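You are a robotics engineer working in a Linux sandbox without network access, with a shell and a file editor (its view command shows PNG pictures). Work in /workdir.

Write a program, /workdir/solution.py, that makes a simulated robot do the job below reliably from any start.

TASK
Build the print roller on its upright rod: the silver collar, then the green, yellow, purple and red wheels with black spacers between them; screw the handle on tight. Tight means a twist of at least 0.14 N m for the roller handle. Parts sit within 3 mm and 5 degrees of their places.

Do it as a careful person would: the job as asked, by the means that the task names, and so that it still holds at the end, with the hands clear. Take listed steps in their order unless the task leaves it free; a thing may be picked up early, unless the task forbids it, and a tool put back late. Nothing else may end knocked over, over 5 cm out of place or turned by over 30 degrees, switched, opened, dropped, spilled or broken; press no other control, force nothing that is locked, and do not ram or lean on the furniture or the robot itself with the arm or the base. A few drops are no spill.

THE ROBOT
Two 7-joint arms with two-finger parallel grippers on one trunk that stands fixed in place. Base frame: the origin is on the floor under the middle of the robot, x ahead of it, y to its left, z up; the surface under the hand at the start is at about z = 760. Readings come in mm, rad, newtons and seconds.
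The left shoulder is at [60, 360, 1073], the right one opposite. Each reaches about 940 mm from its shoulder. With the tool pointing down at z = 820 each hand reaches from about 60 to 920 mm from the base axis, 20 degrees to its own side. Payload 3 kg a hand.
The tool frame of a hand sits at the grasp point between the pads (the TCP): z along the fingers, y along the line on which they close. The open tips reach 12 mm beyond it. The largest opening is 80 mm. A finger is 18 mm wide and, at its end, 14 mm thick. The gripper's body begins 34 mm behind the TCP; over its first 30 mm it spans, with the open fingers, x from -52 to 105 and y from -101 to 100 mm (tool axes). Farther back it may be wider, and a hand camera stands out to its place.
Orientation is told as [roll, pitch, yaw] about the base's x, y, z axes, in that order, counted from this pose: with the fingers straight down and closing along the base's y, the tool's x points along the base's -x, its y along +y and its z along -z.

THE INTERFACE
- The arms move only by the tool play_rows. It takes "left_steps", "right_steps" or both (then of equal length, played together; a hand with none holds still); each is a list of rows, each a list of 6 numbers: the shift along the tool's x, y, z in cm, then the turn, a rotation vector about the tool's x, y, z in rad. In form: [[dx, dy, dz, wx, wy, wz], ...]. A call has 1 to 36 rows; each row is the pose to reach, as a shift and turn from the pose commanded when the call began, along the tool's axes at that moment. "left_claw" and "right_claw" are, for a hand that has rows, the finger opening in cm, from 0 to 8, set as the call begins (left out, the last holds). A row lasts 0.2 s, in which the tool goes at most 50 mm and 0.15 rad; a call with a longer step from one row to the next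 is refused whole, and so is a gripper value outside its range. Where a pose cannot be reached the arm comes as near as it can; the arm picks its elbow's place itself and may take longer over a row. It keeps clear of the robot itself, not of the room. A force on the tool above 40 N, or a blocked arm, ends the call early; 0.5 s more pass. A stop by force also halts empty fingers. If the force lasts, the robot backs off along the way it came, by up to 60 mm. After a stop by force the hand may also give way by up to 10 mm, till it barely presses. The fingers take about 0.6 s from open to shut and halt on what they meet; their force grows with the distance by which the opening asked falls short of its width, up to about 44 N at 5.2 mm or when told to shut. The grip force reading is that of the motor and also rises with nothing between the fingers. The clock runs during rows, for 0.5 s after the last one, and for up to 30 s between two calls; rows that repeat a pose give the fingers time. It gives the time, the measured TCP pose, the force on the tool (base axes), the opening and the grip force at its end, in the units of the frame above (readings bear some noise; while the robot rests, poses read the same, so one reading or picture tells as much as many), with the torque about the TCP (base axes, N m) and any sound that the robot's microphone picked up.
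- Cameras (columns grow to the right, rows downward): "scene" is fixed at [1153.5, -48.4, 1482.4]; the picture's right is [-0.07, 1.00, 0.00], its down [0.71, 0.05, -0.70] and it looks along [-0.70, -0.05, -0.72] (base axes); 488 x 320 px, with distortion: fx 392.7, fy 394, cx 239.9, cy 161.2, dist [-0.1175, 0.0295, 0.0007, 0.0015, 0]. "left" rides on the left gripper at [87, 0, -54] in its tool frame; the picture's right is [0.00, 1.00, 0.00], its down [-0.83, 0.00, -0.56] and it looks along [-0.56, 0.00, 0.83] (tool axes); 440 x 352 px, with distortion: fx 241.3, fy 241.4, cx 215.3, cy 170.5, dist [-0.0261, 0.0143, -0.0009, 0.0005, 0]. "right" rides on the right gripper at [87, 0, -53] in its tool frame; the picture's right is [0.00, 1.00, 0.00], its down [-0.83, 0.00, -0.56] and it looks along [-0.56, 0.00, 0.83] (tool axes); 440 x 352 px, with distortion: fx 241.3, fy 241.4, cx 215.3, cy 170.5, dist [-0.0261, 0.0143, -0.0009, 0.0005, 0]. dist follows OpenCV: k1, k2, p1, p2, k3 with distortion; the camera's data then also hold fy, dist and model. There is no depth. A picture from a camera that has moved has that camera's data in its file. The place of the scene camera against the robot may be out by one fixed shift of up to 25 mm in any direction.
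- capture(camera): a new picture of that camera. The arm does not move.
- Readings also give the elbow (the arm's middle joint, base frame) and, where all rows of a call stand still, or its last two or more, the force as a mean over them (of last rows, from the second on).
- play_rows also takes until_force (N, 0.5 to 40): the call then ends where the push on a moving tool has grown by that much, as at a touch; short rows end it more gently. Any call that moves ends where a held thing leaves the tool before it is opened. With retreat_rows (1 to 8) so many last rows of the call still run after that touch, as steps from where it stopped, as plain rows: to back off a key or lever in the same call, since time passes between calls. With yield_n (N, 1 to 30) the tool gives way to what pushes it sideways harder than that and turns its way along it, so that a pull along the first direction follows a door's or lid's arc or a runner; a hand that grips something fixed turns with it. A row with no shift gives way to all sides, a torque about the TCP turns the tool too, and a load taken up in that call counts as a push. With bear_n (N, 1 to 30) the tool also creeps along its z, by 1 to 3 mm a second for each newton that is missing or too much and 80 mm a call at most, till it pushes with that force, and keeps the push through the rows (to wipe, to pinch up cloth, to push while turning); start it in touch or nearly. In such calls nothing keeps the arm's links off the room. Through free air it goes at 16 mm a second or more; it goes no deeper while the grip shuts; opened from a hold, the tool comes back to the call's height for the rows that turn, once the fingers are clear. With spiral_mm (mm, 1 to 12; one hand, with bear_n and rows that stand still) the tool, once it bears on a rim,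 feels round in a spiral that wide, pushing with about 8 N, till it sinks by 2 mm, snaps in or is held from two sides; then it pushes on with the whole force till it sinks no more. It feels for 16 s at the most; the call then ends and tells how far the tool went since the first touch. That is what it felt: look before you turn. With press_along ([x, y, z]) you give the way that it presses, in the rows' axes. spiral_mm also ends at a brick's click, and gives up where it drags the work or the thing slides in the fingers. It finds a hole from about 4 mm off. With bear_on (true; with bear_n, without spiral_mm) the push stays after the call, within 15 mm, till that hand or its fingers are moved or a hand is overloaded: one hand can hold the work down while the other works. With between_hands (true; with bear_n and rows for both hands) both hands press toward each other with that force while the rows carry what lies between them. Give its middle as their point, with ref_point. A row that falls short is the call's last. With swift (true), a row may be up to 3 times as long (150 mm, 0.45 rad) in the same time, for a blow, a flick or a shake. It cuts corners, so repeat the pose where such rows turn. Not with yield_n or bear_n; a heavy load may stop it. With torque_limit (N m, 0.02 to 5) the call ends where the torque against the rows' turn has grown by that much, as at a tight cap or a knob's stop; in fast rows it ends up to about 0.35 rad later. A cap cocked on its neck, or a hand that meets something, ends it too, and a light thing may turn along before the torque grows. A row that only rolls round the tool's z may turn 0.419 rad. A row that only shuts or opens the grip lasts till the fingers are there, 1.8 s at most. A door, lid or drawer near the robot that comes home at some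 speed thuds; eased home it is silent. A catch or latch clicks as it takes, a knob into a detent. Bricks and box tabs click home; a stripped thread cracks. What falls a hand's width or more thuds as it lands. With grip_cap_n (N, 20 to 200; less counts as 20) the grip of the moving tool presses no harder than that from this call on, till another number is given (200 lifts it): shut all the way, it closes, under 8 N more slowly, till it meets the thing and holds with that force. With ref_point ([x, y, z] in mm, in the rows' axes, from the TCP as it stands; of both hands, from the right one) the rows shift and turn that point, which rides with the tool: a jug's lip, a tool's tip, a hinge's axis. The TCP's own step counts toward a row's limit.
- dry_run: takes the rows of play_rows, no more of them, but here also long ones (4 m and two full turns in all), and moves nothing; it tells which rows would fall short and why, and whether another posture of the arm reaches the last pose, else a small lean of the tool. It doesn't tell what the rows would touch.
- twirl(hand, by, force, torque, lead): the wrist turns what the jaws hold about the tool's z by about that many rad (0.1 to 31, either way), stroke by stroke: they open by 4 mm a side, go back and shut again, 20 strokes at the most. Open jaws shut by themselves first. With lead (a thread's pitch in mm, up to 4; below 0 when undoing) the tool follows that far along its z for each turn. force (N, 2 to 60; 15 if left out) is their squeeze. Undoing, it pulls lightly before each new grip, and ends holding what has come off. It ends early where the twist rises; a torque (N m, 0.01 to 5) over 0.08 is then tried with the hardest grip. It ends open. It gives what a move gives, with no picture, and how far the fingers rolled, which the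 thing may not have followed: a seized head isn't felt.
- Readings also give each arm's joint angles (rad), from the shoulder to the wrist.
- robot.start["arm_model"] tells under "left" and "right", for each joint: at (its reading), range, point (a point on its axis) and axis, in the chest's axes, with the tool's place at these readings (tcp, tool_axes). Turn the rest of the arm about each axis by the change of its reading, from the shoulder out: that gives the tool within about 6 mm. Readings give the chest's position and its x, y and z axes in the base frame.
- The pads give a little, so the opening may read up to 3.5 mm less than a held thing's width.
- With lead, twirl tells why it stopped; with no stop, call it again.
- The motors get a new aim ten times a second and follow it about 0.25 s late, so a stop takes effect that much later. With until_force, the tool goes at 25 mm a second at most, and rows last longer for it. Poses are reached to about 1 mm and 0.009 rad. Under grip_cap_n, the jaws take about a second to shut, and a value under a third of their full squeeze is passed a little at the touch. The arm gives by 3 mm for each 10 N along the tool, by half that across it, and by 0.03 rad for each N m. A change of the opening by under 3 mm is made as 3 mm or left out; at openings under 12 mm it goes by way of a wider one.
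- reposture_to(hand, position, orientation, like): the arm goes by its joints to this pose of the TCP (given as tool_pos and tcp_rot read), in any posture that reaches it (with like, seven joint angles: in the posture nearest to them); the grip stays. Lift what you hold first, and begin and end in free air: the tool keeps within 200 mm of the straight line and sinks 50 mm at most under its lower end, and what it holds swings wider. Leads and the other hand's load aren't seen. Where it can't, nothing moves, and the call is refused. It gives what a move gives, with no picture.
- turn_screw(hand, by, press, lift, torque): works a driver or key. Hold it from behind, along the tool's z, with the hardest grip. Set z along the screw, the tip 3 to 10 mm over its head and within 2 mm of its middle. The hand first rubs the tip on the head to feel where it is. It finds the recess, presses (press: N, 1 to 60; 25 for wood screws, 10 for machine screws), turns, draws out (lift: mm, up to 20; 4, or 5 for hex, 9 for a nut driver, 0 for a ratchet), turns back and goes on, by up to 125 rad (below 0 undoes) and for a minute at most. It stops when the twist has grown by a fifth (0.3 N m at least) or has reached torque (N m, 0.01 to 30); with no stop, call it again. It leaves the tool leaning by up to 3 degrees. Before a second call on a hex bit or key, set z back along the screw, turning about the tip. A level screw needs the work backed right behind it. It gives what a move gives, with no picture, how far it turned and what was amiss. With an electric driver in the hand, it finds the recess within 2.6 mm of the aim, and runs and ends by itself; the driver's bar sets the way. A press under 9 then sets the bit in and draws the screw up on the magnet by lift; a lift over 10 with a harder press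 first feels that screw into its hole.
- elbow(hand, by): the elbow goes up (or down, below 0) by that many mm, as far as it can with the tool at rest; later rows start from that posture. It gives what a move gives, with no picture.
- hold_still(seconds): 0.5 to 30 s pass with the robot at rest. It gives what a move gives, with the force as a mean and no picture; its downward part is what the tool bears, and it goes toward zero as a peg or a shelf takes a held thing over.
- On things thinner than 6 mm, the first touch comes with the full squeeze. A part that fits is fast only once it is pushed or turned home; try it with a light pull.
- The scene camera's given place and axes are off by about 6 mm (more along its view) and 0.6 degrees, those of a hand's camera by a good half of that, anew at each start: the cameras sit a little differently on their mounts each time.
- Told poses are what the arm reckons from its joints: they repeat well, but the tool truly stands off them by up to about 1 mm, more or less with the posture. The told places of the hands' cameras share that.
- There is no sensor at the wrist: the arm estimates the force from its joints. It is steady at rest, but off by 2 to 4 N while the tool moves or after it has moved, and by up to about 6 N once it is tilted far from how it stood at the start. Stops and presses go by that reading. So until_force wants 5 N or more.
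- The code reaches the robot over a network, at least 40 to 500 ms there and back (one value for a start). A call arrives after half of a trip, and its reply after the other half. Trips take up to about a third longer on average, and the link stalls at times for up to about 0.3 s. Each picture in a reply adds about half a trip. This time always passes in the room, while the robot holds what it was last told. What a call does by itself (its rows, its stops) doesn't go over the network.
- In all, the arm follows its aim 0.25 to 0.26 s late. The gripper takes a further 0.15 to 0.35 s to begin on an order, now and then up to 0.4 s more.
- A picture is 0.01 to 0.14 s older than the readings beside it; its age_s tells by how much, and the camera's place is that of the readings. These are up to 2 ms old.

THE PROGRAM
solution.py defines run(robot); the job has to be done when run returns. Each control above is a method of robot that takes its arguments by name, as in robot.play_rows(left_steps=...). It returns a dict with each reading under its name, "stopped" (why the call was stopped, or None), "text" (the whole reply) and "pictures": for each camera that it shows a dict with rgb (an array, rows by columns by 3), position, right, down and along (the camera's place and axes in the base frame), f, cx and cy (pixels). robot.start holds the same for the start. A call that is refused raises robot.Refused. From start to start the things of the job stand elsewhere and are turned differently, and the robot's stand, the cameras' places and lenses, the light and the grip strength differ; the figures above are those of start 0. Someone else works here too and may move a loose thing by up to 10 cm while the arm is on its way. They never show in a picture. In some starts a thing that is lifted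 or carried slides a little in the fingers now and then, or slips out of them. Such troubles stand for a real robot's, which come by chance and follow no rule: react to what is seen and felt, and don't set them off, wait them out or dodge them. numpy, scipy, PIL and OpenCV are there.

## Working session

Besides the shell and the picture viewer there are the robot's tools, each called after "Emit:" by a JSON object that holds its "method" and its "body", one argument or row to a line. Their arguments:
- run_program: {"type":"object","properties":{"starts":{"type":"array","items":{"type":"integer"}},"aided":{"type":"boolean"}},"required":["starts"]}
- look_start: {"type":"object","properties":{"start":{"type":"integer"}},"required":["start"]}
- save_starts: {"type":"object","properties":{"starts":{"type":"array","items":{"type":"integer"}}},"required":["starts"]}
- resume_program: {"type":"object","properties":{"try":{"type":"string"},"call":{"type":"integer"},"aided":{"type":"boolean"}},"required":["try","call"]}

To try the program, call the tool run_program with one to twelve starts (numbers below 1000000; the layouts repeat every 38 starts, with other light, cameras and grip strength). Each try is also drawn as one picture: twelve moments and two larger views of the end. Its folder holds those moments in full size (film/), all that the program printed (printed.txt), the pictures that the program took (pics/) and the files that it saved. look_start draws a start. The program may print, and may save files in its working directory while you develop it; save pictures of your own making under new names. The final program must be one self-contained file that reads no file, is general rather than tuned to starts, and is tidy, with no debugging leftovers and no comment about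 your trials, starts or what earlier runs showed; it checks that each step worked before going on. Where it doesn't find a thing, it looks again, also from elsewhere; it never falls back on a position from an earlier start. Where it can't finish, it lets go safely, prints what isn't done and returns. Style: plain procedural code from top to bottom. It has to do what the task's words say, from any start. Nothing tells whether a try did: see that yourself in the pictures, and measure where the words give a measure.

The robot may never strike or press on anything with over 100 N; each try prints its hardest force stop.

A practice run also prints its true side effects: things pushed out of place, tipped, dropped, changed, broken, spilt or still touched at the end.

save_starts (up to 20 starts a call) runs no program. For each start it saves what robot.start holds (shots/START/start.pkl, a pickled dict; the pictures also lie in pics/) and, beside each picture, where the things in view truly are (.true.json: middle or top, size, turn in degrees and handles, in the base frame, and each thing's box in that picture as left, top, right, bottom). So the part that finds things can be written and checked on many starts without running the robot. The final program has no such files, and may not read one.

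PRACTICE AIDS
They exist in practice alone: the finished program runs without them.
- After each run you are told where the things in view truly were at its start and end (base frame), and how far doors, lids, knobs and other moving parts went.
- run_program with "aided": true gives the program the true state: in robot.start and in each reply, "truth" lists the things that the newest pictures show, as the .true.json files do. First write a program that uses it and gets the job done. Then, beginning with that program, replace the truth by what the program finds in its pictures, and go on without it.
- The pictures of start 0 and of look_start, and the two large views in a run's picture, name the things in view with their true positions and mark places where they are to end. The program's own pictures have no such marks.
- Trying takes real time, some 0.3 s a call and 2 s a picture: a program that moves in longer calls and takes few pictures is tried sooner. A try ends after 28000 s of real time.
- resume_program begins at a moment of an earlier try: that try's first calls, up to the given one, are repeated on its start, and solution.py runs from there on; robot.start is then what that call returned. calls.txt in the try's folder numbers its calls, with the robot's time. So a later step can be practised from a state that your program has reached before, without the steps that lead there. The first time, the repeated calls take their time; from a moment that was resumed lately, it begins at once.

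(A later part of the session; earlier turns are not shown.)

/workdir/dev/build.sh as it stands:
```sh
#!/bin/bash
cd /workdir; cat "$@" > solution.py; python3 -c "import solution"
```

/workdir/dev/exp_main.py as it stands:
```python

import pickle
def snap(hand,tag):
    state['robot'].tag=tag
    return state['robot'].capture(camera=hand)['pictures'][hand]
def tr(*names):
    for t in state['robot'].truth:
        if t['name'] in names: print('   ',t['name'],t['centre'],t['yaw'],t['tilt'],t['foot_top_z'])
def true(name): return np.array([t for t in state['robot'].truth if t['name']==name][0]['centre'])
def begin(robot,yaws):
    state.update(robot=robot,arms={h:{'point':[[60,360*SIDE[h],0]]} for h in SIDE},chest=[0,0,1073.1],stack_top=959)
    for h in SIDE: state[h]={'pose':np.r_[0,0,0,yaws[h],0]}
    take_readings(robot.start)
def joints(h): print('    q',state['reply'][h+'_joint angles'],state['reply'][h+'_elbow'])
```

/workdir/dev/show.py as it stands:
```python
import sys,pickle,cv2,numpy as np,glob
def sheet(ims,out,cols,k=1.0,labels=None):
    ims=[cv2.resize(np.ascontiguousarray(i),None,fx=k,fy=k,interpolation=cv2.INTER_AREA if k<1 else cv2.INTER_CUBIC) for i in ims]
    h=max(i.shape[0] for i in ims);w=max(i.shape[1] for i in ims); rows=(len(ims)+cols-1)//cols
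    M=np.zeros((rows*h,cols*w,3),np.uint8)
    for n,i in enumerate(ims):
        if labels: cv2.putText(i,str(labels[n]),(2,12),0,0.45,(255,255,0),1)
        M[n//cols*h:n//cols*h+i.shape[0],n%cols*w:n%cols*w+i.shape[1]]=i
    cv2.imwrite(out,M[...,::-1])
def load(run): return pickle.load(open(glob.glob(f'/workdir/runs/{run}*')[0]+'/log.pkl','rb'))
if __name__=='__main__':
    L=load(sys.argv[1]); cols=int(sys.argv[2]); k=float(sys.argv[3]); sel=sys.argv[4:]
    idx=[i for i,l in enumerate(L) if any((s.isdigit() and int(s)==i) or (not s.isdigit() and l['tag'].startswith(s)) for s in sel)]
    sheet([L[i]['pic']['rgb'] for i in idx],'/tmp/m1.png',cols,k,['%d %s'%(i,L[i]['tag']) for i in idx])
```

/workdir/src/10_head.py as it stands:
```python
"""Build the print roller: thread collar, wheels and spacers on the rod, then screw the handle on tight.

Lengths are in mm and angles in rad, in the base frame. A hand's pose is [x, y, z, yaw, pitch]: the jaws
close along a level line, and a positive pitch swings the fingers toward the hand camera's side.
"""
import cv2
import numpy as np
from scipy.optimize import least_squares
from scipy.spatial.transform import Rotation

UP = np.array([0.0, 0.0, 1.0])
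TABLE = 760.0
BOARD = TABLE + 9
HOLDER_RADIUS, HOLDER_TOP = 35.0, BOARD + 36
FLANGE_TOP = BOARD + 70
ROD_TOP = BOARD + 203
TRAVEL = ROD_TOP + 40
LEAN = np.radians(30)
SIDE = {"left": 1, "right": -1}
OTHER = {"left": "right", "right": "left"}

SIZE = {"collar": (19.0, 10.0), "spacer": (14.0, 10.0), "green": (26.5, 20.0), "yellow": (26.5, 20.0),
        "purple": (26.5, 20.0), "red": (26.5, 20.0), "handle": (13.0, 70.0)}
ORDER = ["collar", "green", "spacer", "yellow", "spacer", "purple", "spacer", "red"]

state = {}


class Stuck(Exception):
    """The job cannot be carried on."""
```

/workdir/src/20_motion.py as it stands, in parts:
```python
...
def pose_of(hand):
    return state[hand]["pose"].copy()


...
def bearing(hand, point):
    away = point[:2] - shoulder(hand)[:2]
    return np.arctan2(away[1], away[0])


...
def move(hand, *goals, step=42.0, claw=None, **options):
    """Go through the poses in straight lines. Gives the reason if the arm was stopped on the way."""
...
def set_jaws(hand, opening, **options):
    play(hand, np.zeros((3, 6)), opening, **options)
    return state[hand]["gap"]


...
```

Emit:
{"method": "resume_program", "body": {
  "try": "012_start5",
  "call": 221,
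  "aided": true
}}

```text
start 5: the program ran to its end; ended at 533 s after 66 calls; force stops 0; side effects: roller rod is still touched; roller handle is still touched; picture: runs/014_start5/film.png
truly, at the start (base frame, mm): collar middle [685.0, -195.0, 774.0], turned -90.0 degrees; print wheel middle [801.0, -208.0, 779.0], turned -84.0 degrees; spacer ring middle [611.0, -171.0, 774.0], turned -76.0 degrees; print wheel middle [785.0, 224.0, 779.0], turned 39.0 degrees; spacer ring middle [730.0, -269.0, 774.0], turned -35.0 degrees; print wheel middle [812.0, -124.0, 779.0], turned 2.0 degrees; spacer ring middle [677.0, -87.0, 774.0], turned -63.0 degrees; print wheel middle [785.0, 110.0, 779.0], turned -90.0 degrees; roller handle middle [664.0, 57.0, 784.0], turned -150.0 degrees; roller rod middle [795.0, 0.0, 870.0], turned -90.0 degrees; roller work board middle [725.0, 0.0, 782.0], turned -90.0 degrees
truly, at the end (base frame, mm): print wheel middle [795.0, 0.0, 859.0], turned -23.0 degrees; spacer ring middle [794.0, 0.0, 904.0], turned -72.0 degrees; print wheel middle [795.0, 0.0, 889.0], turned 25.0 degrees; print wheel middle [794.0, 0.0, 919.0], turned -10.0 degrees; print wheel middle [794.0, 0.0, 949.0], turned -79.0 degrees; roller handle middle [795.0, 0.0, 995.0], turned 98.0 degrees; roller rod middle [795.0, 0.0, 870.0], turned -91.0 degrees; roller work board middle [725.0, 0.0, 782.0], turned -90.0 degrees; violet paint jar middle [955.0, -17.0, 779.0], turned -98.0 degrees; mixing cup middle [932.0, -86.0, 775.0], turned -90.0 degrees; wide flat paintbrush middle [913.0, -120.0, 794.0], turned 65.0 degrees; grass painting middle [961.0, 0.0, 760.0], its own corners [[887.0, 103.0, 760.0], [890.0, -108.0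, 760.0], [1038.0, -104.0, 760.0], [1037.0, 105.0, 760.0]], 100% lying open; bottle cap middle [920.0, 200.0, 766.0], turned -90.0 degrees; paint jar lid middle [990.0, 215.0, 765.0], turned -70.0 degrees; paint jar lid middle [1065.0, 185.0, 794.0], turned -80.0 degrees; white paint jar middle [1065.0, 185.0, 779.0], turned -80.0 degrees
0, 2.6] T [0.07, -0.1, -0.05] R F [1.2, -2.4, 0.3] T [0.08, 0.13, 0.08] 25.5 17.4 None
    roller handle [794.0, 1.0, 997.0] 14.0 0 [962.0, 1032.0]
    roller rod [795.0, 1.0, 870.0] -90.0 0 [769.0, 972.0]
7 grip L F [-0.8, -0.9, 2.8] T [0.36, -0.01, -0.05] R F [0.6, 1.0, -0.7] T [-0.06, 0.16, 0.17] 25.9 17.5
  turn [795.0, 0.0, 1018.5, -1.0, -0.52] L F [0.0, 1.4, 2.9] T [0.19, -0.15, -0.29] R F [0.4, -2.7, -0.3] T [0.06, 0.0, 0.05] 25.9 17.5 None
8 grip L F [-0.1, 0.2, 2.8] T [0.44, 0.08, -0.16] R F [0.1, 0.5, 0.4] T [-0.14, 0.14, 0.08] 25.9 17.4
  turn [794.6, 0.2, 1017.6, -1.0, -0.53] L F [-2.4, 2.1, 2.9] T [0.19, -0.19, -0.01] R F [1.8, -2.1, 0.1] T [0.04, -0.03, 0.04] 25.9 17.8 None
    roller handle [794.0, 1.0, 996.0] 146.0 0 [961.0, 1032.0]
    roller rod [795.0, 1.0, 870.0] -90.0 0 [769.0, 972.0]
9 grip L F [0.0, 0.7, 1.3] T [0.24, -0.1, -0.13] R F [-1.2, -0.8, -1.3] T [0.15, 0.05, 0.14] 25.5 18.0
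  turn [795.0, 0.0, 1017.3, -1.0, -0.53] L F [-0.7, 1.4, 2.4] T [0.12, -0.24, -0.15] R F [1.8, -2.1, 0.4] T [0.18, 0.14, 0.03] 25.5 17.3 None
10 grip L F [0.1, 0.4, 1.6] T [0.28, -0.04, -0.12] R F [0.8, 0.7, 0.0] T [-0.12, 0.24, 0.19] 25.9 17.5
  turn [794.9, -0.1, 1016.7, -1.0, -0.53] L F [-2.0, 1.0, 2.4] T [0.12, -0.16, 0.0] R F [0.9, -2.0, -0.1] T [0.03, -0.11, 0.12] 25.9 17.8 None
    roller handle [794.0, 1.0, 996.0] -82.0 0 [960.0, 1031.0]
    roller rod [794.0, 1.0, 870.0] -90.0 0 [769.0, 972.0]
11 grip L F [-0.7, 0.9, 2.9] T [0.42, 0.04, -0.03] R F [-0.3, 1.5, -0.5] T [-0.21, 0.11, 0.02] 25.9 17.9
  turn [795.7, -0.7, 1017.0, -1.0, -0.53] L F [-1.8, 1.7, 0.9] T [-0.11, -0.07, -0.19] R F [2.5, -1.2, 1.6] T [-0.16, 0.08, -0.03] 25.9 17.5 None
12 grip L F [0.3, 1.9, 1.8] T [0.31, 0.05, -0.16] R F [0.0, 1.4, -1.0] T [-0.16, 0.1, 0.08] 25.5 17.2
  #63 t530 play_ r [795.9, 0.2, 1016.5] [-0.002, -0.522, 0.167] F [0.3, -0.4, -0.6] Tz -0.18 gap 25.9 stopped in row 13 (right hand): the torque grew by the amount asked; the commanded pose is now the measured on 
  turn [795.9, 0.2, 1016.5, -0.29, -0.52] L F [-3.8, -0.1, 2.4] T [0.25, -0.02, 0.29] R F [0.3, -0.4, -0.6] T [-0.21, -0.08, -0.18] 25.9 18.5 stopped in row 13 (right hand): the torque grew by the amount asked; the commanded pose is now the measured one
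    roller handle [795.0, 0.0, 995.0] 98.0 0 [960.0, 1030.0]
    roller rod [795.0, 0.0, 870.0] -91.0 0 [769.0, 972.0]
L F [-0.8, 0.2, 2.5] T [0.44, -0.04, 0.08] R F [-0.1, -0.2, -0.3] T [0.06, 0.05, -0.01] 25.9 18.8
real 1545 s, cpu 1 s, 10 pictures
```

```bash
cd /workdir; cut -c1-230 runs/014_start5/printed.txt | head -70; tail -66 runs/014_start5/calls.txt | head -20
```

```text
    q [-0.005, 0.932, 0.71, 0.972, -0.11, 1.096, -1.031] [350.9, -308.1, 1210.9]
None [ 7.943e+02 -2.000e-01  1.060e+03  1.458e+00 -5.230e-01]
L F [0.7, -0.3, 2.0] T [0.37, 0.01, -0.26] R F [1.2, 2.7, -1.1] T [-0.15, 0.27, 0.1] 40.0 0.1
0 grip L F [0.6, -0.4, 1.8] T [0.34, 0.04, -0.25] R F [1.2, 2.8, -1.1] T [-0.15, 0.26, 0.1] 25.9 17.8
  turn [794.4, -0.8, 1021.7, -1.0, -0.53] L F [-2.1, -1.0, 2.6] T [0.21, -0.01, 0.08] R F [1.3, -3.0, 1.6] T [0.22, 0.03, 0.03] 25.9 17.3 None
    roller handle [794.0, 0.0, 1000.0] -19.0 0 [964.0, 1035.0]
    roller rod [794.0, 0.0, 870.0] -89.0 0 [769.0, 972.0]
1 grip L F [0.0, 0.2, 3.1] T [0.41, 0.0, -0.08] R F [0.4, 0.6, -0.1] T [0.07, 0.1, -0.01] 25.9 17.2
  turn [795.1, -0.3, 1020.6, -1.0, -0.53] L F [-1.5, 2.5, 1.4] T [-0.04, -0.17, -0.07] R F [1.2, -2.8, -0.4] T [0.15, 0.03, 0.0] 25.9 17.6 None
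2 grip L F [-1.3, -0.6, 2.3] T [0.3, 0.08, 0.13] R F [-1.2, 2.2, -0.4] T [-0.23, 0.06, -0.08] 25.9 17.3
  turn [795.1, -0.3, 1020.3, -1.0, -0.53] L F [-1.6, 0.3, 3.1] T [0.18, -0.04, -0.05] R F [1.1, -0.8, -1.6] T [-0.11, 0.05, -0.07] 25.9 17.4 None
    roller handle [794.0, 1.0, 999.0] 113.0 0 [964.0, 1034.0]
    roller rod [794.0, 0.0, 870.0] -90.0 0 [769.0, 972.0]
3 grip L F [1.3, 1.1, 4.3] T [0.57, 0.15, -0.17] R F [1.6, 1.1, -0.7] T [-0.15, 0.27, 0.15] 25.9 17.4
  turn [794.9, -0.5, 1020.3, -1.01, -0.53] L F [-2.1, 0.5, 2.9] T [0.18, -0.06, 0.04] R F [1.5, -1.4, 2.3] T [0.14, 0.15, 0.05] 25.9 17.6 None
4 grip L F [-1.7, 0.6, 4.2] T [0.54, 0.21, 0.06] R F [0.3, 1.4, -0.4] T [-0.11, 0.22, 0.03] 25.9 17.2
  turn [795.0, 0.0, 1019.5, -1.0, -0.53] L F [-2.1, 0.5, 2.7] T [0.03, -0.07, 0.09] R F [1.3, -2.1, 0.2] T [0.13, 0.0, 0.04] 25.9 17.3 None
    roller handle [794.0, 1.0, 998.0] -117.0 0 [963.0, 1033.0]
    roller rod [795.0, 1.0, 870.0] -90.0 0 [769.0, 972.0]
5 grip L F [0.3, 0.1, 1.6] T [0.28, -0.04, -0.1] R F [-1.5, 1.2, -0.7] T [-0.01, -0.04, -0.01] 25.9 16.5
  turn [795.3, -0.6, 1018.6, -1.0, -0.53] L F [-2.7, -0.5, 2.7] T [0.19, -0.25, 0.09] R F [0.7, -1.6, -0.7] T [0.05, 0.13, 0.05] 25.9 16.7 None
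6 grip L F [-2.0, -0.7, 1.8] T [0.37, -0.1, 0.12] R F [0.4, 1.1, -1.1] T [0.01, 0.22, 0.17] 25.5 17.6
  turn [795.3, 0.0, 1018.0, -0.99, -0.53] L F [-1.6, 1.0, 2.6] T [0.07, -0.1, -0.05] R F [1.2, -2.4, 0.3] T [0.08, 0.13, 0.08] 25.5 17.4 None
    roller handle [794.0, 1.0, 997.0] 14.0 0 [962.0, 1032.0]
    roller rod [795.0, 1.0, 870.0] -90.0 0 [769.0, 972.0]
7 grip L F [-0.8, -0.9, 2.8] T [0.36, -0.01, -0.05] R F [0.6, 1.0, -0.7] T [-0.06, 0.16, 0.17] 25.9 17.5
  turn [795.0, 0.0, 1018.5, -1.0, -0.52] L F [0.0, 1.4, 2.9] T [0.19, -0.15, -0.29] R F [0.4, -2.7, -0.3] T [0.06, 0.0, 0.05] 25.9 17.5 None
8 grip L F [-0.1, 0.2, 2.8] T [0.44, 0.08, -0.16] R F [0.1, 0.5, 0.4] T [-0.14, 0.14, 0.08] 25.9 17.4
  turn [794.6, 0.2, 1017.6, -1.0, -0.53] L F [-2.4, 2.1, 2.9] T [0.19, -0.19, -0.01] R F [1.8, -2.1, 0.1] T [0.04, -0.03, 0.04] 25.9 17.8 None
    roller handle [794.0, 1.0, 996.0] 146.0 0 [961.0, 1032.0]
    roller rod [795.0, 1.0, 870.0] -90.0 0 [769.0, 972.0]
9 grip L F [0.0, 0.7, 1.3] T [0.24, -0.1, -0.13] R F [-1.2, -0.8, -1.3] T [0.15, 0.05, 0.14] 25.5 18.0
  turn [795.0, 0.0, 1017.3, -1.0, -0.53] L F [-0.7, 1.4, 2.4] T [0.12, -0.24, -0.15] R F [1.8, -2.1, 0.4] T [0.18, 0.14, 0.03] 25.5 17.3 None
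10 grip L F [0.1, 0.4, 1.6] T [0.28, -0.04, -0.12] R F [0.8, 0.7, 0.0] T [-0.12, 0.24, 0.19] 25.9 17.5
  turn [794.9, -0.1, 1016.7, -1.0, -0.53] L F [-2.0, 1.0, 2.4] T [0.12, -0.16, 0.0] R F [0.9, -2.0, -0.1] T [0.03, -0.11, 0.12] 25.9 17.8 None
    roller handle [794.0, 1.0, 996.0] -82.0 0 [960.0, 1031.0]
    roller rod [794.0, 1.0, 870.0] -90.0 0 [769.0, 972.0]
11 grip L F [-0.7, 0.9, 2.9] T [0.42, 0.04, -0.03] R F [-0.3, 1.5, -0.5] T [-0.21, 0.11, 0.02] 25.9 17.9
  turn [795.7, -0.7, 1017.0, -1.0, -0.53] L F [-1.8, 1.7, 0.9] T [-0.11, -0.07, -0.19] R F [2.5, -1.2, 1.6] T [-0.16, 0.08, -0.03] 25.9 17.5 None
12 grip L F [0.3, 1.9, 1.8] T [0.31, 0.05, -0.16] R F [0.0, 1.4, -1.0] T [-0.16, 0.1, 0.08] 25.5 17.2
  #63 t530 play_ r [795.9, 0.2, 1016.5] [-0.002, -0.522, 0.167] F [0.3, -0.4, -0.6] Tz -0.18 gap 25.9 stopped in row 13 (right hand): the torque grew by the amount asked; the commanded pose is now the measured on 
  turn [795.9, 0.2, 1016.5, -0.29, -0.52] L F [-3.8, -0.1, 2.4] T [0.25, -0.02, 0.29] R F [0.3, -0.4, -0.6] T [-0.21, -0.08, -0.18] 25.9 18.5 stopped in row 13 (right hand): the torque grew by the amount asked; the commanded pose 
    roller handle [795.0, 0.0, 995.0] 98.0 0 [960.0, 1030.0]
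    roller rod [795.0, 0.0, 870.0] -91.0 0 [769.0, 972.0]
L F [-0.8, 0.2, 2.5] T [0.44, -0.04, 0.08] R F [-0.1, -0.2, -0.3] T [0.06, 0.05, -0.01] 25.9 18.8
real 1545 s, cpu 1 s, 10 pictures
222 357.8 s play_rows
223 362.9 s play_rows
224 363.3 s capture
225 363.8 s capture
226 365.2 s play_rows
227 366.2 s play_rows
228 367.3 s play_rows
229 369.7 s play_rows
230 374.0 s play_rows
231 374.3 s capture
232 376.4 s play_rows
233 380.6 s play_rows
234 382.9 s play_rows
235 387.1 s play_rows
236 389.1 s play_rows
237 393.5 s play_rows
238 395.9 s play_rows
239 401.4 s play_rows
240 401.8 s capture
241 403.8 s play_rows
```

View /workdir/runs/014_start5/film.png

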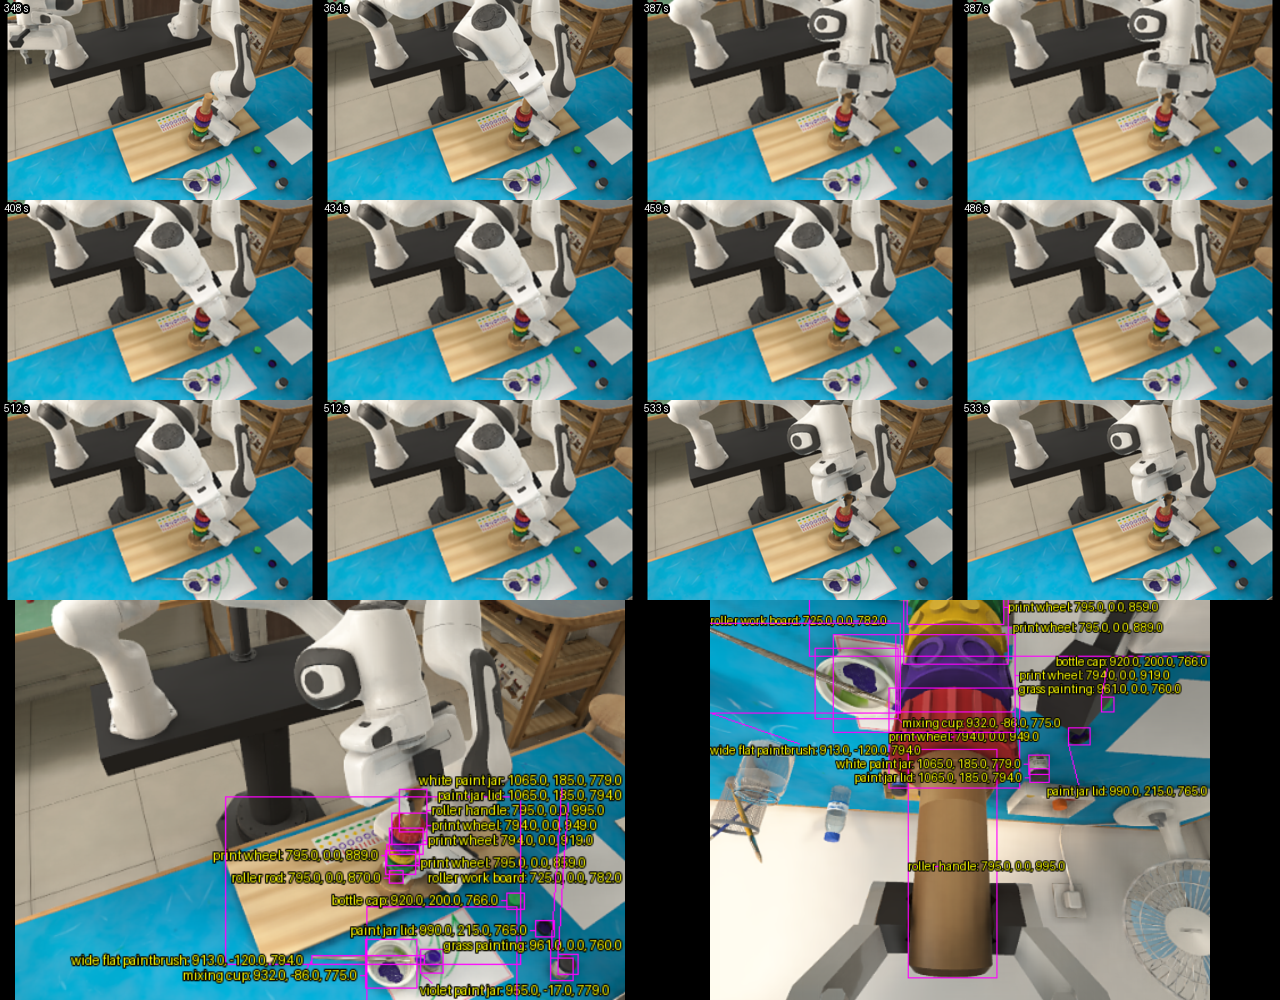

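```bash
cd /workdir; grep -h "^real" runs/*/printed.txt; cat > /tmp/e3.py <<'EOF'
def tq(): 
    r=state['reply']; return 'L F',r['left_ft_force'],'T',r['left_wrist_torque'],'R F',r['right_ft_force'],'T',r['right_wrist_torque'],r['right_finger_gap'],r['right_grasp_force']
def yaws():
    snap('right','turn'); return [(t['yaw'],t['foot_top_z'][0]) for n in('roller handle','roller rod') for t in state['robot'].truth if t['name']==n]+[[t['yaw'] for t in state['robot'].truth if t['name']=='print wheel']]
def run(robot):
    D=np.radians; begin(robot,{'left':1.83,'right':0.17}); h='right'; rod=np.array([795,0,972.]); robot.verbose=False
    b=bearing(h,rod); P=D(-30); W=1.0; z=1016
    print(*tq(),yaws())
    for w in (-0.4,-0.5,-0.6,-0.7,-0.85,-1.0):
        s=move(h,np.r_[rod[:2],z,b+w,P]); print('%.0f'%np.degrees(pose_of(h)[3]-b),*tq(),yaws(),s and s[:150])
    set_jaws(h,38,grip_cap_n=200); print('open',*tq(),yaws())
    move(h,np.r_[rod[:2],z,b+W,P]); print('back',*tq()); set_jaws(h,0); print('shut',*tq(),yaws())
    for w in (0.9,0.8,0.7,0.6,0.45,0.3,0.1,-0.2,-0.6):
        s=move(h,np.r_[rod[:2],z,b+w,P]); print('%.0f'%np.degrees(pose_of(h)[3]-b),*tq(),yaws(),s and s[:150])
    set_jaws(h,38); print('open',*tq(),yaws())
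EOF
dev/build.sh src/10_head.py src/20_motion.py dev/exp_main.py /tmp/e3.py dev/shim.py; tail -5 runs/014_start5/calls.txt
```

```text
real 17 s, cpu 0 s, 7 pictures
real 375 s, cpu 2 s, 58 pictures
real 188 s, cpu 1 s, 12 pictures
real 179 s, cpu 1 s, 4 pictures
real 1545 s, cpu 1 s, 10 pictures
283 526.8 s play_rows
284 530.1 s play_rows
285 530.5 s capture
286 532.5 s hold_still
287 532.9 s capture
```

Emit:
{"method": "resume_program", "body": {
  "try": "014_start5",
  "call": 284,
  "aided": true
}}

```text
start 5: the program ran to its end; ended at 570 s after 38 calls; force stops 0; side effects: roller rod is still touched; picture: runs/015_start5/film.png
truly, at the start (base frame, mm): collar middle [685.0, -195.0, 774.0], turned -90.0 degrees; print wheel middle [801.0, -208.0, 779.0], turned -84.0 degrees; spacer ring middle [611.0, -171.0, 774.0], turned -76.0 degrees; print wheel middle [785.0, 224.0, 779.0], turned 39.0 degrees; spacer ring middle [730.0, -269.0, 774.0], turned -35.0 degrees; print wheel middle [812.0, -124.0, 779.0], turned 2.0 degrees; spacer ring middle [677.0, -87.0, 774.0], turned -63.0 degrees; print wheel middle [785.0, 110.0, 779.0], turned -90.0 degrees; roller handle middle [664.0, 57.0, 784.0], turned -150.0 degrees; roller rod middle [795.0, 0.0, 870.0], turned -90.0 degrees; roller work board middle [725.0, 0.0, 782.0], turned -90.0 degrees
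truly, at the end (base frame, mm): print wheel middle [795.0, 0.0, 860.0], turned -114.0 degrees; spacer ring middle [795.0, 0.0, 905.0], turned -163.0 degrees; print wheel middle [795.0, 0.0, 890.0], turned -65.0 degrees; print wheel middle [795.0, 0.0, 920.0], turned -100.0 degrees; print wheel middle [795.0, -1.0, 950.0], turned -170.0 degrees; roller handle middle [795.0, 0.0, 996.0], turned 3.0 degrees; roller rod middle [795.0, 0.0, 872.0], turned 178.0 degrees; roller work board middle [725.0, 0.0, 782.0], turned -90.0 degrees; violet paint jar middle [955.0, -17.0, 779.0], turned -98.0 degrees; mixing cup middle [932.0, -86.0, 775.0], turned -90.0 degrees; wide flat paintbrush middle [913.0, -120.0, 794.0], turned 65.0 degrees; grass painting middle [961.0, 0.0, 760.0], its own corners [[887.0, 103.0, 760.0], [890.0, -108.0, 760.0], [1038.0, -104.0, 760.0], [1037.0, 105.0, 760.0]], 100% lying open; bottle cap middle [920.0, 200.0, 766.0], turned -90.0 degrees; paint jar lid middle [990.0, 215.0, 765.0], turned -70.0 degrees; paint jar lid middle [1065.0, 185.0, 794.0], turned -80.0 degrees; white paint jar middle [1065.0, 185.0, 779.0], turned -80.0 degrees
(-93.0, 769.0), [-25.0, 24.0, -11.0, -81.0]] None
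-49 L F [0.2, 0.5, 2.4] T [0.34, -0.01, -0.3] R F [-0.1, -1.5, 4.6] T [-0.02, 0.11, 0.22] 25.5 17.6 [(93.0, 960.0), (-93.0, 769.0), [-25.0, 24.0, -11.0, -80.0]] None
-57 L F [0.2, 0.5, 0.7] T [0.31, -0.04, -0.32] R F [0.9, -1.1, 4.9] T [-0.06, 0.17, 0.23] 25.9 19.1 [(92.0, 960.0), (-93.0, 769.0), [-25.0, 24.0, -12.0, -81.0]] None
open L F [-0.7, -1.1, 1.8] T [0.55, -0.04, -0.06] R F [2.0, -0.1, -0.3] T [-0.03, 0.14, -0.09] 38.1 0.1 [(93.0, 960.0), (-93.0, 769.0), [-25.0, 24.0, -11.0, -80.0]]
back L F [-1.3, -0.9, 1.9] T [0.52, -0.05, 0.02] R F [1.0, 0.7, -0.4] T [-0.07, 0.2, 0.11] 38.1 0.1
shut L F [-0.4, -0.6, 1.1] T [0.44, -0.03, 0.05] R F [1.1, 0.2, -0.7] T [0.0, 0.2, 0.12] 25.5 44.0 [(93.0, 960.0), (-93.0, 769.0), [-25.0, 24.0, -11.0, -80.0]]
52 L F [-2.0, 0.0, 3.5] T [0.51, 0.04, -0.28] R F [0.1, 0.1, -3.3] T [-0.2, 0.07, 0.45] 25.5 43.7 [(88.0, 960.0), (-97.0, 770.0), [-29.0, 20.0, -15.0, -85.0]] None
46 L F [0.3, 0.2, 6.8] T [0.38, 0.11, -0.66] R F [-1.1, 1.4, -8.3] T [-0.03, 0.22, 0.46] 25.5 43.9 [(82.0, 962.0), (-103.0, 771.0), [-35.0, 13.0, -22.0, -91.0]] None
40 L F [-1.2, 2.1, 7.4] T [0.22, 0.11, -0.44] R F [-0.6, 1.9, -8.7] T [-0.14, 0.01, 0.37] 25.5 43.8 [(76.0, 963.0), (-109.0, 772.0), [-41.0, 8.0, -27.0, -97.0]] None
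34 L F [0.5, 0.8, 8.0] T [0.49, 0.23, -0.6] R F [-0.9, 1.9, -8.3] T [-0.03, -0.02, 0.35] 25.5 43.8 [(71.0, 962.0), (-114.0, 772.0), [-46.0, 2.0, -33.0, -102.0]] None
26 L F [0.5, 0.3, 6.2] T [0.36, 0.23, -0.7] R F [1.0, 1.9, -8.3] T [0.0, -0.06, 0.47] 25.5 43.8 [(62.0, 962.0), (-123.0, 771.0), [-55.0, -6.0, -41.0, -111.0]] None
17 L F [0.6, 2.1, 6.5] T [0.23, 0.19, -0.65] R F [0.5, 0.0, -7.7] T [-0.1, -0.22, 0.33] 25.5 43.6 [(54.0, 962.0), (-132.0, 772.0), [-63.0, -15.0, -50.0, -119.0]] None
6 L F [0.5, 1.0, 5.1] T [0.08, 0.14, -0.67] R F [0.6, 0.4, -9.5] T [-0.06, -0.19, 0.51] 25.9 43.7 [(43.0, 963.0), (-143.0, 772.0), [-75.0, -26.0, -61.0, -130.0]] None
-12 L F [-0.9, 0.5, 7.8] T [0.39, 0.08, -0.34] R F [0.9, 0.8, -8.0] T [0.05, 0.07, 0.37] 25.9 44.2 [(25.0, 963.0), (-160.0, 772.0), [-92.0, -43.0, -78.0, -148.0]] None
-34 L F [-0.3, 1.8, 3.9] T [0.32, 0.08, -0.31] R F [-0.3, 1.1, -4.7] T [-0.04, 0.12, 0.27] 25.9 43.7 [(3.0, 962.0), (177.0, 771.0), [-114.0, -66.0, -101.0, -170.0]] None
open L F [-0.5, 1.1, 0.2] T [0.43, 0.01, 0.01] R F [-0.1, 0.3, 0.1] T [0.02, 0.06, 0.01] 37.7 0.1 [(3.0, 961.0), (178.0, 770.0), [-114.0, -65.0, -100.0, -170.0]]
real 333 s, cpu 2 s, 19 pictures
```

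```bash
cd /workdir; cut -c1-260 runs/015_start5/printed.txt | head -70
```

```text
L F [-3.8, -0.1, 2.4] T [0.25, -0.02, 0.29] R F [0.3, -0.4, -0.6] T [-0.21, -0.08, -0.18] 25.9 18.6 [(98.0, 960.0), (-91.0, 769.0), [-23.0, 25.0, -10.0, -79.0]]
-22 L F [-1.7, -1.0, 2.2] T [0.53, -0.11, -0.1] R F [1.5, 0.5, -0.9] T [0.05, -0.03, 0.18] 25.9 18.7 [(93.0, 960.0), (-92.0, 769.0), [-24.0, 24.0, -11.0, -80.0]] None
-29 L F [-1.6, -1.8, 2.6] T [0.53, 0.08, -0.04] R F [-1.5, -0.7, 1.3] T [0.01, -0.06, 0.22] 25.9 18.1 [(93.0, 960.0), (-92.0, 769.0), [-24.0, 24.0, -11.0, -80.0]] None
-34 L F [-0.4, 0.6, 2.6] T [0.41, 0.05, -0.21] R F [-1.5, -1.0, 2.7] T [-0.15, -0.13, 0.32] 25.9 17.4 [(93.0, 960.0), (-93.0, 769.0), [-25.0, 24.0, -11.0, -80.0]] None
-40 L F [1.1, 0.0, 2.6] T [0.55, 0.05, -0.27] R F [0.2, -1.6, 3.1] T [-0.11, 0.09, 0.41] 25.9 17.9 [(93.0, 960.0), (-93.0, 769.0), [-25.0, 24.0, -11.0, -81.0]] None
-49 L F [0.2, 0.5, 2.4] T [0.34, -0.01, -0.3] R F [-0.1, -1.5, 4.6] T [-0.02, 0.11, 0.22] 25.5 17.6 [(93.0, 960.0), (-93.0, 769.0), [-25.0, 24.0, -11.0, -80.0]] None
-57 L F [0.2, 0.5, 0.7] T [0.31, -0.04, -0.32] R F [0.9, -1.1, 4.9] T [-0.06, 0.17, 0.23] 25.9 19.1 [(92.0, 960.0), (-93.0, 769.0), [-25.0, 24.0, -12.0, -81.0]] None
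open L F [-0.7, -1.1, 1.8] T [0.55, -0.04, -0.06] R F [2.0, -0.1, -0.3] T [-0.03, 0.14, -0.09] 38.1 0.1 [(93.0, 960.0), (-93.0, 769.0), [-25.0, 24.0, -11.0, -80.0]]
back L F [-1.3, -0.9, 1.9] T [0.52, -0.05, 0.02] R F [1.0, 0.7, -0.4] T [-0.07, 0.2, 0.11] 38.1 0.1
shut L F [-0.4, -0.6, 1.1] T [0.44, -0.03, 0.05] R F [1.1, 0.2, -0.7] T [0.0, 0.2, 0.12] 25.5 44.0 [(93.0, 960.0), (-93.0, 769.0), [-25.0, 24.0, -11.0, -80.0]]
52 L F [-2.0, 0.0, 3.5] T [0.51, 0.04, -0.28] R F [0.1, 0.1, -3.3] T [-0.2, 0.07, 0.45] 25.5 43.7 [(88.0, 960.0), (-97.0, 770.0), [-29.0, 20.0, -15.0, -85.0]] None
46 L F [0.3, 0.2, 6.8] T [0.38, 0.11, -0.66] R F [-1.1, 1.4, -8.3] T [-0.03, 0.22, 0.46] 25.5 43.9 [(82.0, 962.0), (-103.0, 771.0), [-35.0, 13.0, -22.0, -91.0]] None
40 L F [-1.2, 2.1, 7.4] T [0.22, 0.11, -0.44] R F [-0.6, 1.9, -8.7] T [-0.14, 0.01, 0.37] 25.5 43.8 [(76.0, 963.0), (-109.0, 772.0), [-41.0, 8.0, -27.0, -97.0]] None
34 L F [0.5, 0.8, 8.0] T [0.49, 0.23, -0.6] R F [-0.9, 1.9, -8.3] T [-0.03, -0.02, 0.35] 25.5 43.8 [(71.0, 962.0), (-114.0, 772.0), [-46.0, 2.0, -33.0, -102.0]] None
26 L F [0.5, 0.3, 6.2] T [0.36, 0.23, -0.7] R F [1.0, 1.9, -8.3] T [0.0, -0.06, 0.47] 25.5 43.8 [(62.0, 962.0), (-123.0, 771.0), [-55.0, -6.0, -41.0, -111.0]] None
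17 L F [0.6, 2.1, 6.5] T [0.23, 0.19, -0.65] R F [0.5, 0.0, -7.7] T [-0.1, -0.22, 0.33] 25.5 43.6 [(54.0, 962.0), (-132.0, 772.0), [-63.0, -15.0, -50.0, -119.0]] None
6 L F [0.5, 1.0, 5.1] T [0.08, 0.14, -0.67] R F [0.6, 0.4, -9.5] T [-0.06, -0.19, 0.51] 25.9 43.7 [(43.0, 963.0), (-143.0, 772.0), [-75.0, -26.0, -61.0, -130.0]] None
-12 L F [-0.9, 0.5, 7.8] T [0.39, 0.08, -0.34] R F [0.9, 0.8, -8.0] T [0.05, 0.07, 0.37] 25.9 44.2 [(25.0, 963.0), (-160.0, 772.0), [-92.0, -43.0, -78.0, -148.0]] None
-34 L F [-0.3, 1.8, 3.9] T [0.32, 0.08, -0.31] R F [-0.3, 1.1, -4.7] T [-0.04, 0.12, 0.27] 25.9 43.7 [(3.0, 962.0), (177.0, 771.0), [-114.0, -66.0, -101.0, -170.0]] None
open L F [-0.5, 1.1, 0.2] T [0.43, 0.01, 0.01] R F [-0.1, 0.3, 0.1] T [0.02, 0.06, 0.01] 37.7 0.1 [(3.0, 961.0), (178.0, 770.0), [-114.0, -65.0, -100.0, -170.0]]
real 333 s, cpu 2 s, 19 pictures
```

```bash
cd /workdir; python3 dev/show.py 011 3 1.2 high low; cp /tmp/m1.png /tmp/m2.png; python3 - <<'EOF'
import sys; sys.path.insert(0,'dev')
from show import *
L=load('011'); print([(i,l['tag']) for i,l in enumerate(L)])
EOF
```

```text
[(0, 'start'), (1, 'start'), (2, 'start'), (3, 'high'), (4, 'high'), (5, 'low'), (6, 'low'), (7, 'low'), (8, 'low'), (9, 'pre collar'), (10, 'down collar'), (11, 'nadir collar'), (12, 'over collar'), (13, 'on collar'), (14, 'after collar'), (15, 'pre green'), (16, 'down green'), (17, 'nadir green'), (18, 'over green'), (19, 'on green'), (20, 'after green'), (21, 'pre spacer'), (22, 'down spacer'), (23, 'nadir spacer'), (24, 'over spacer'), (25, 'on spacer'), (26, 'after spacer'), (27, 'pre yellow'), (28, 'down yellow'), (29, 'nadir yellow'), (30, 'over yellow'), (31, 'on yellow'), (32, 'after yellow'), (33, 'pre spacer'), (34, 'down spacer'), (35, 'nadir spacer'), (36, 'over spacer'),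 (37, 'on spacer'), (38, 'after spacer'), (39, 'pre purple'), (40, 'down purple'), (41, 'nadir purple'), (42, 'over purple'), (43, 'on purple'), (44, 'after purple'), (45, 'pre spacer'), (46, 'down spacer'), (47, 'nadir spacer'), (48, 'over spacer'), (49, 'on spacer'), (50, 'after spacer'), (51, 'pre red'), (52, 'down red'), (53, 'nadir red'), (54, 'over red'), (55, 'on red'), (56, 'after red'), (57, 'handle')]
```

View /tmp/m2.png

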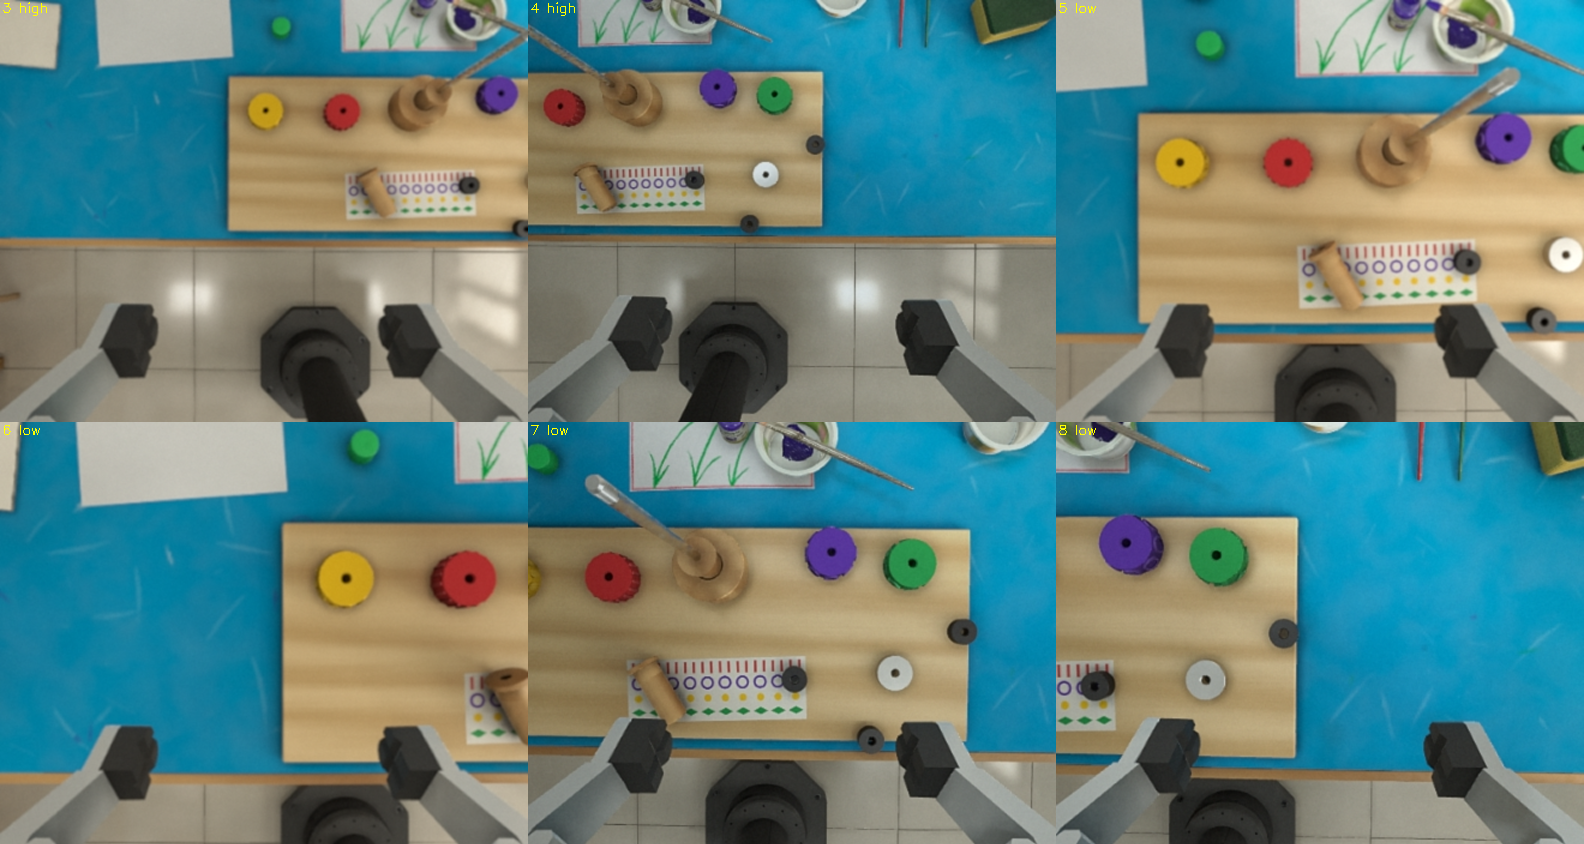

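```bash
cd /workdir; python3 dev/show.py 011 4 1.0 9 10 11 12 15 16 17 18 21 22 23 24 13 14 25 26
```

```text
(no output)
```

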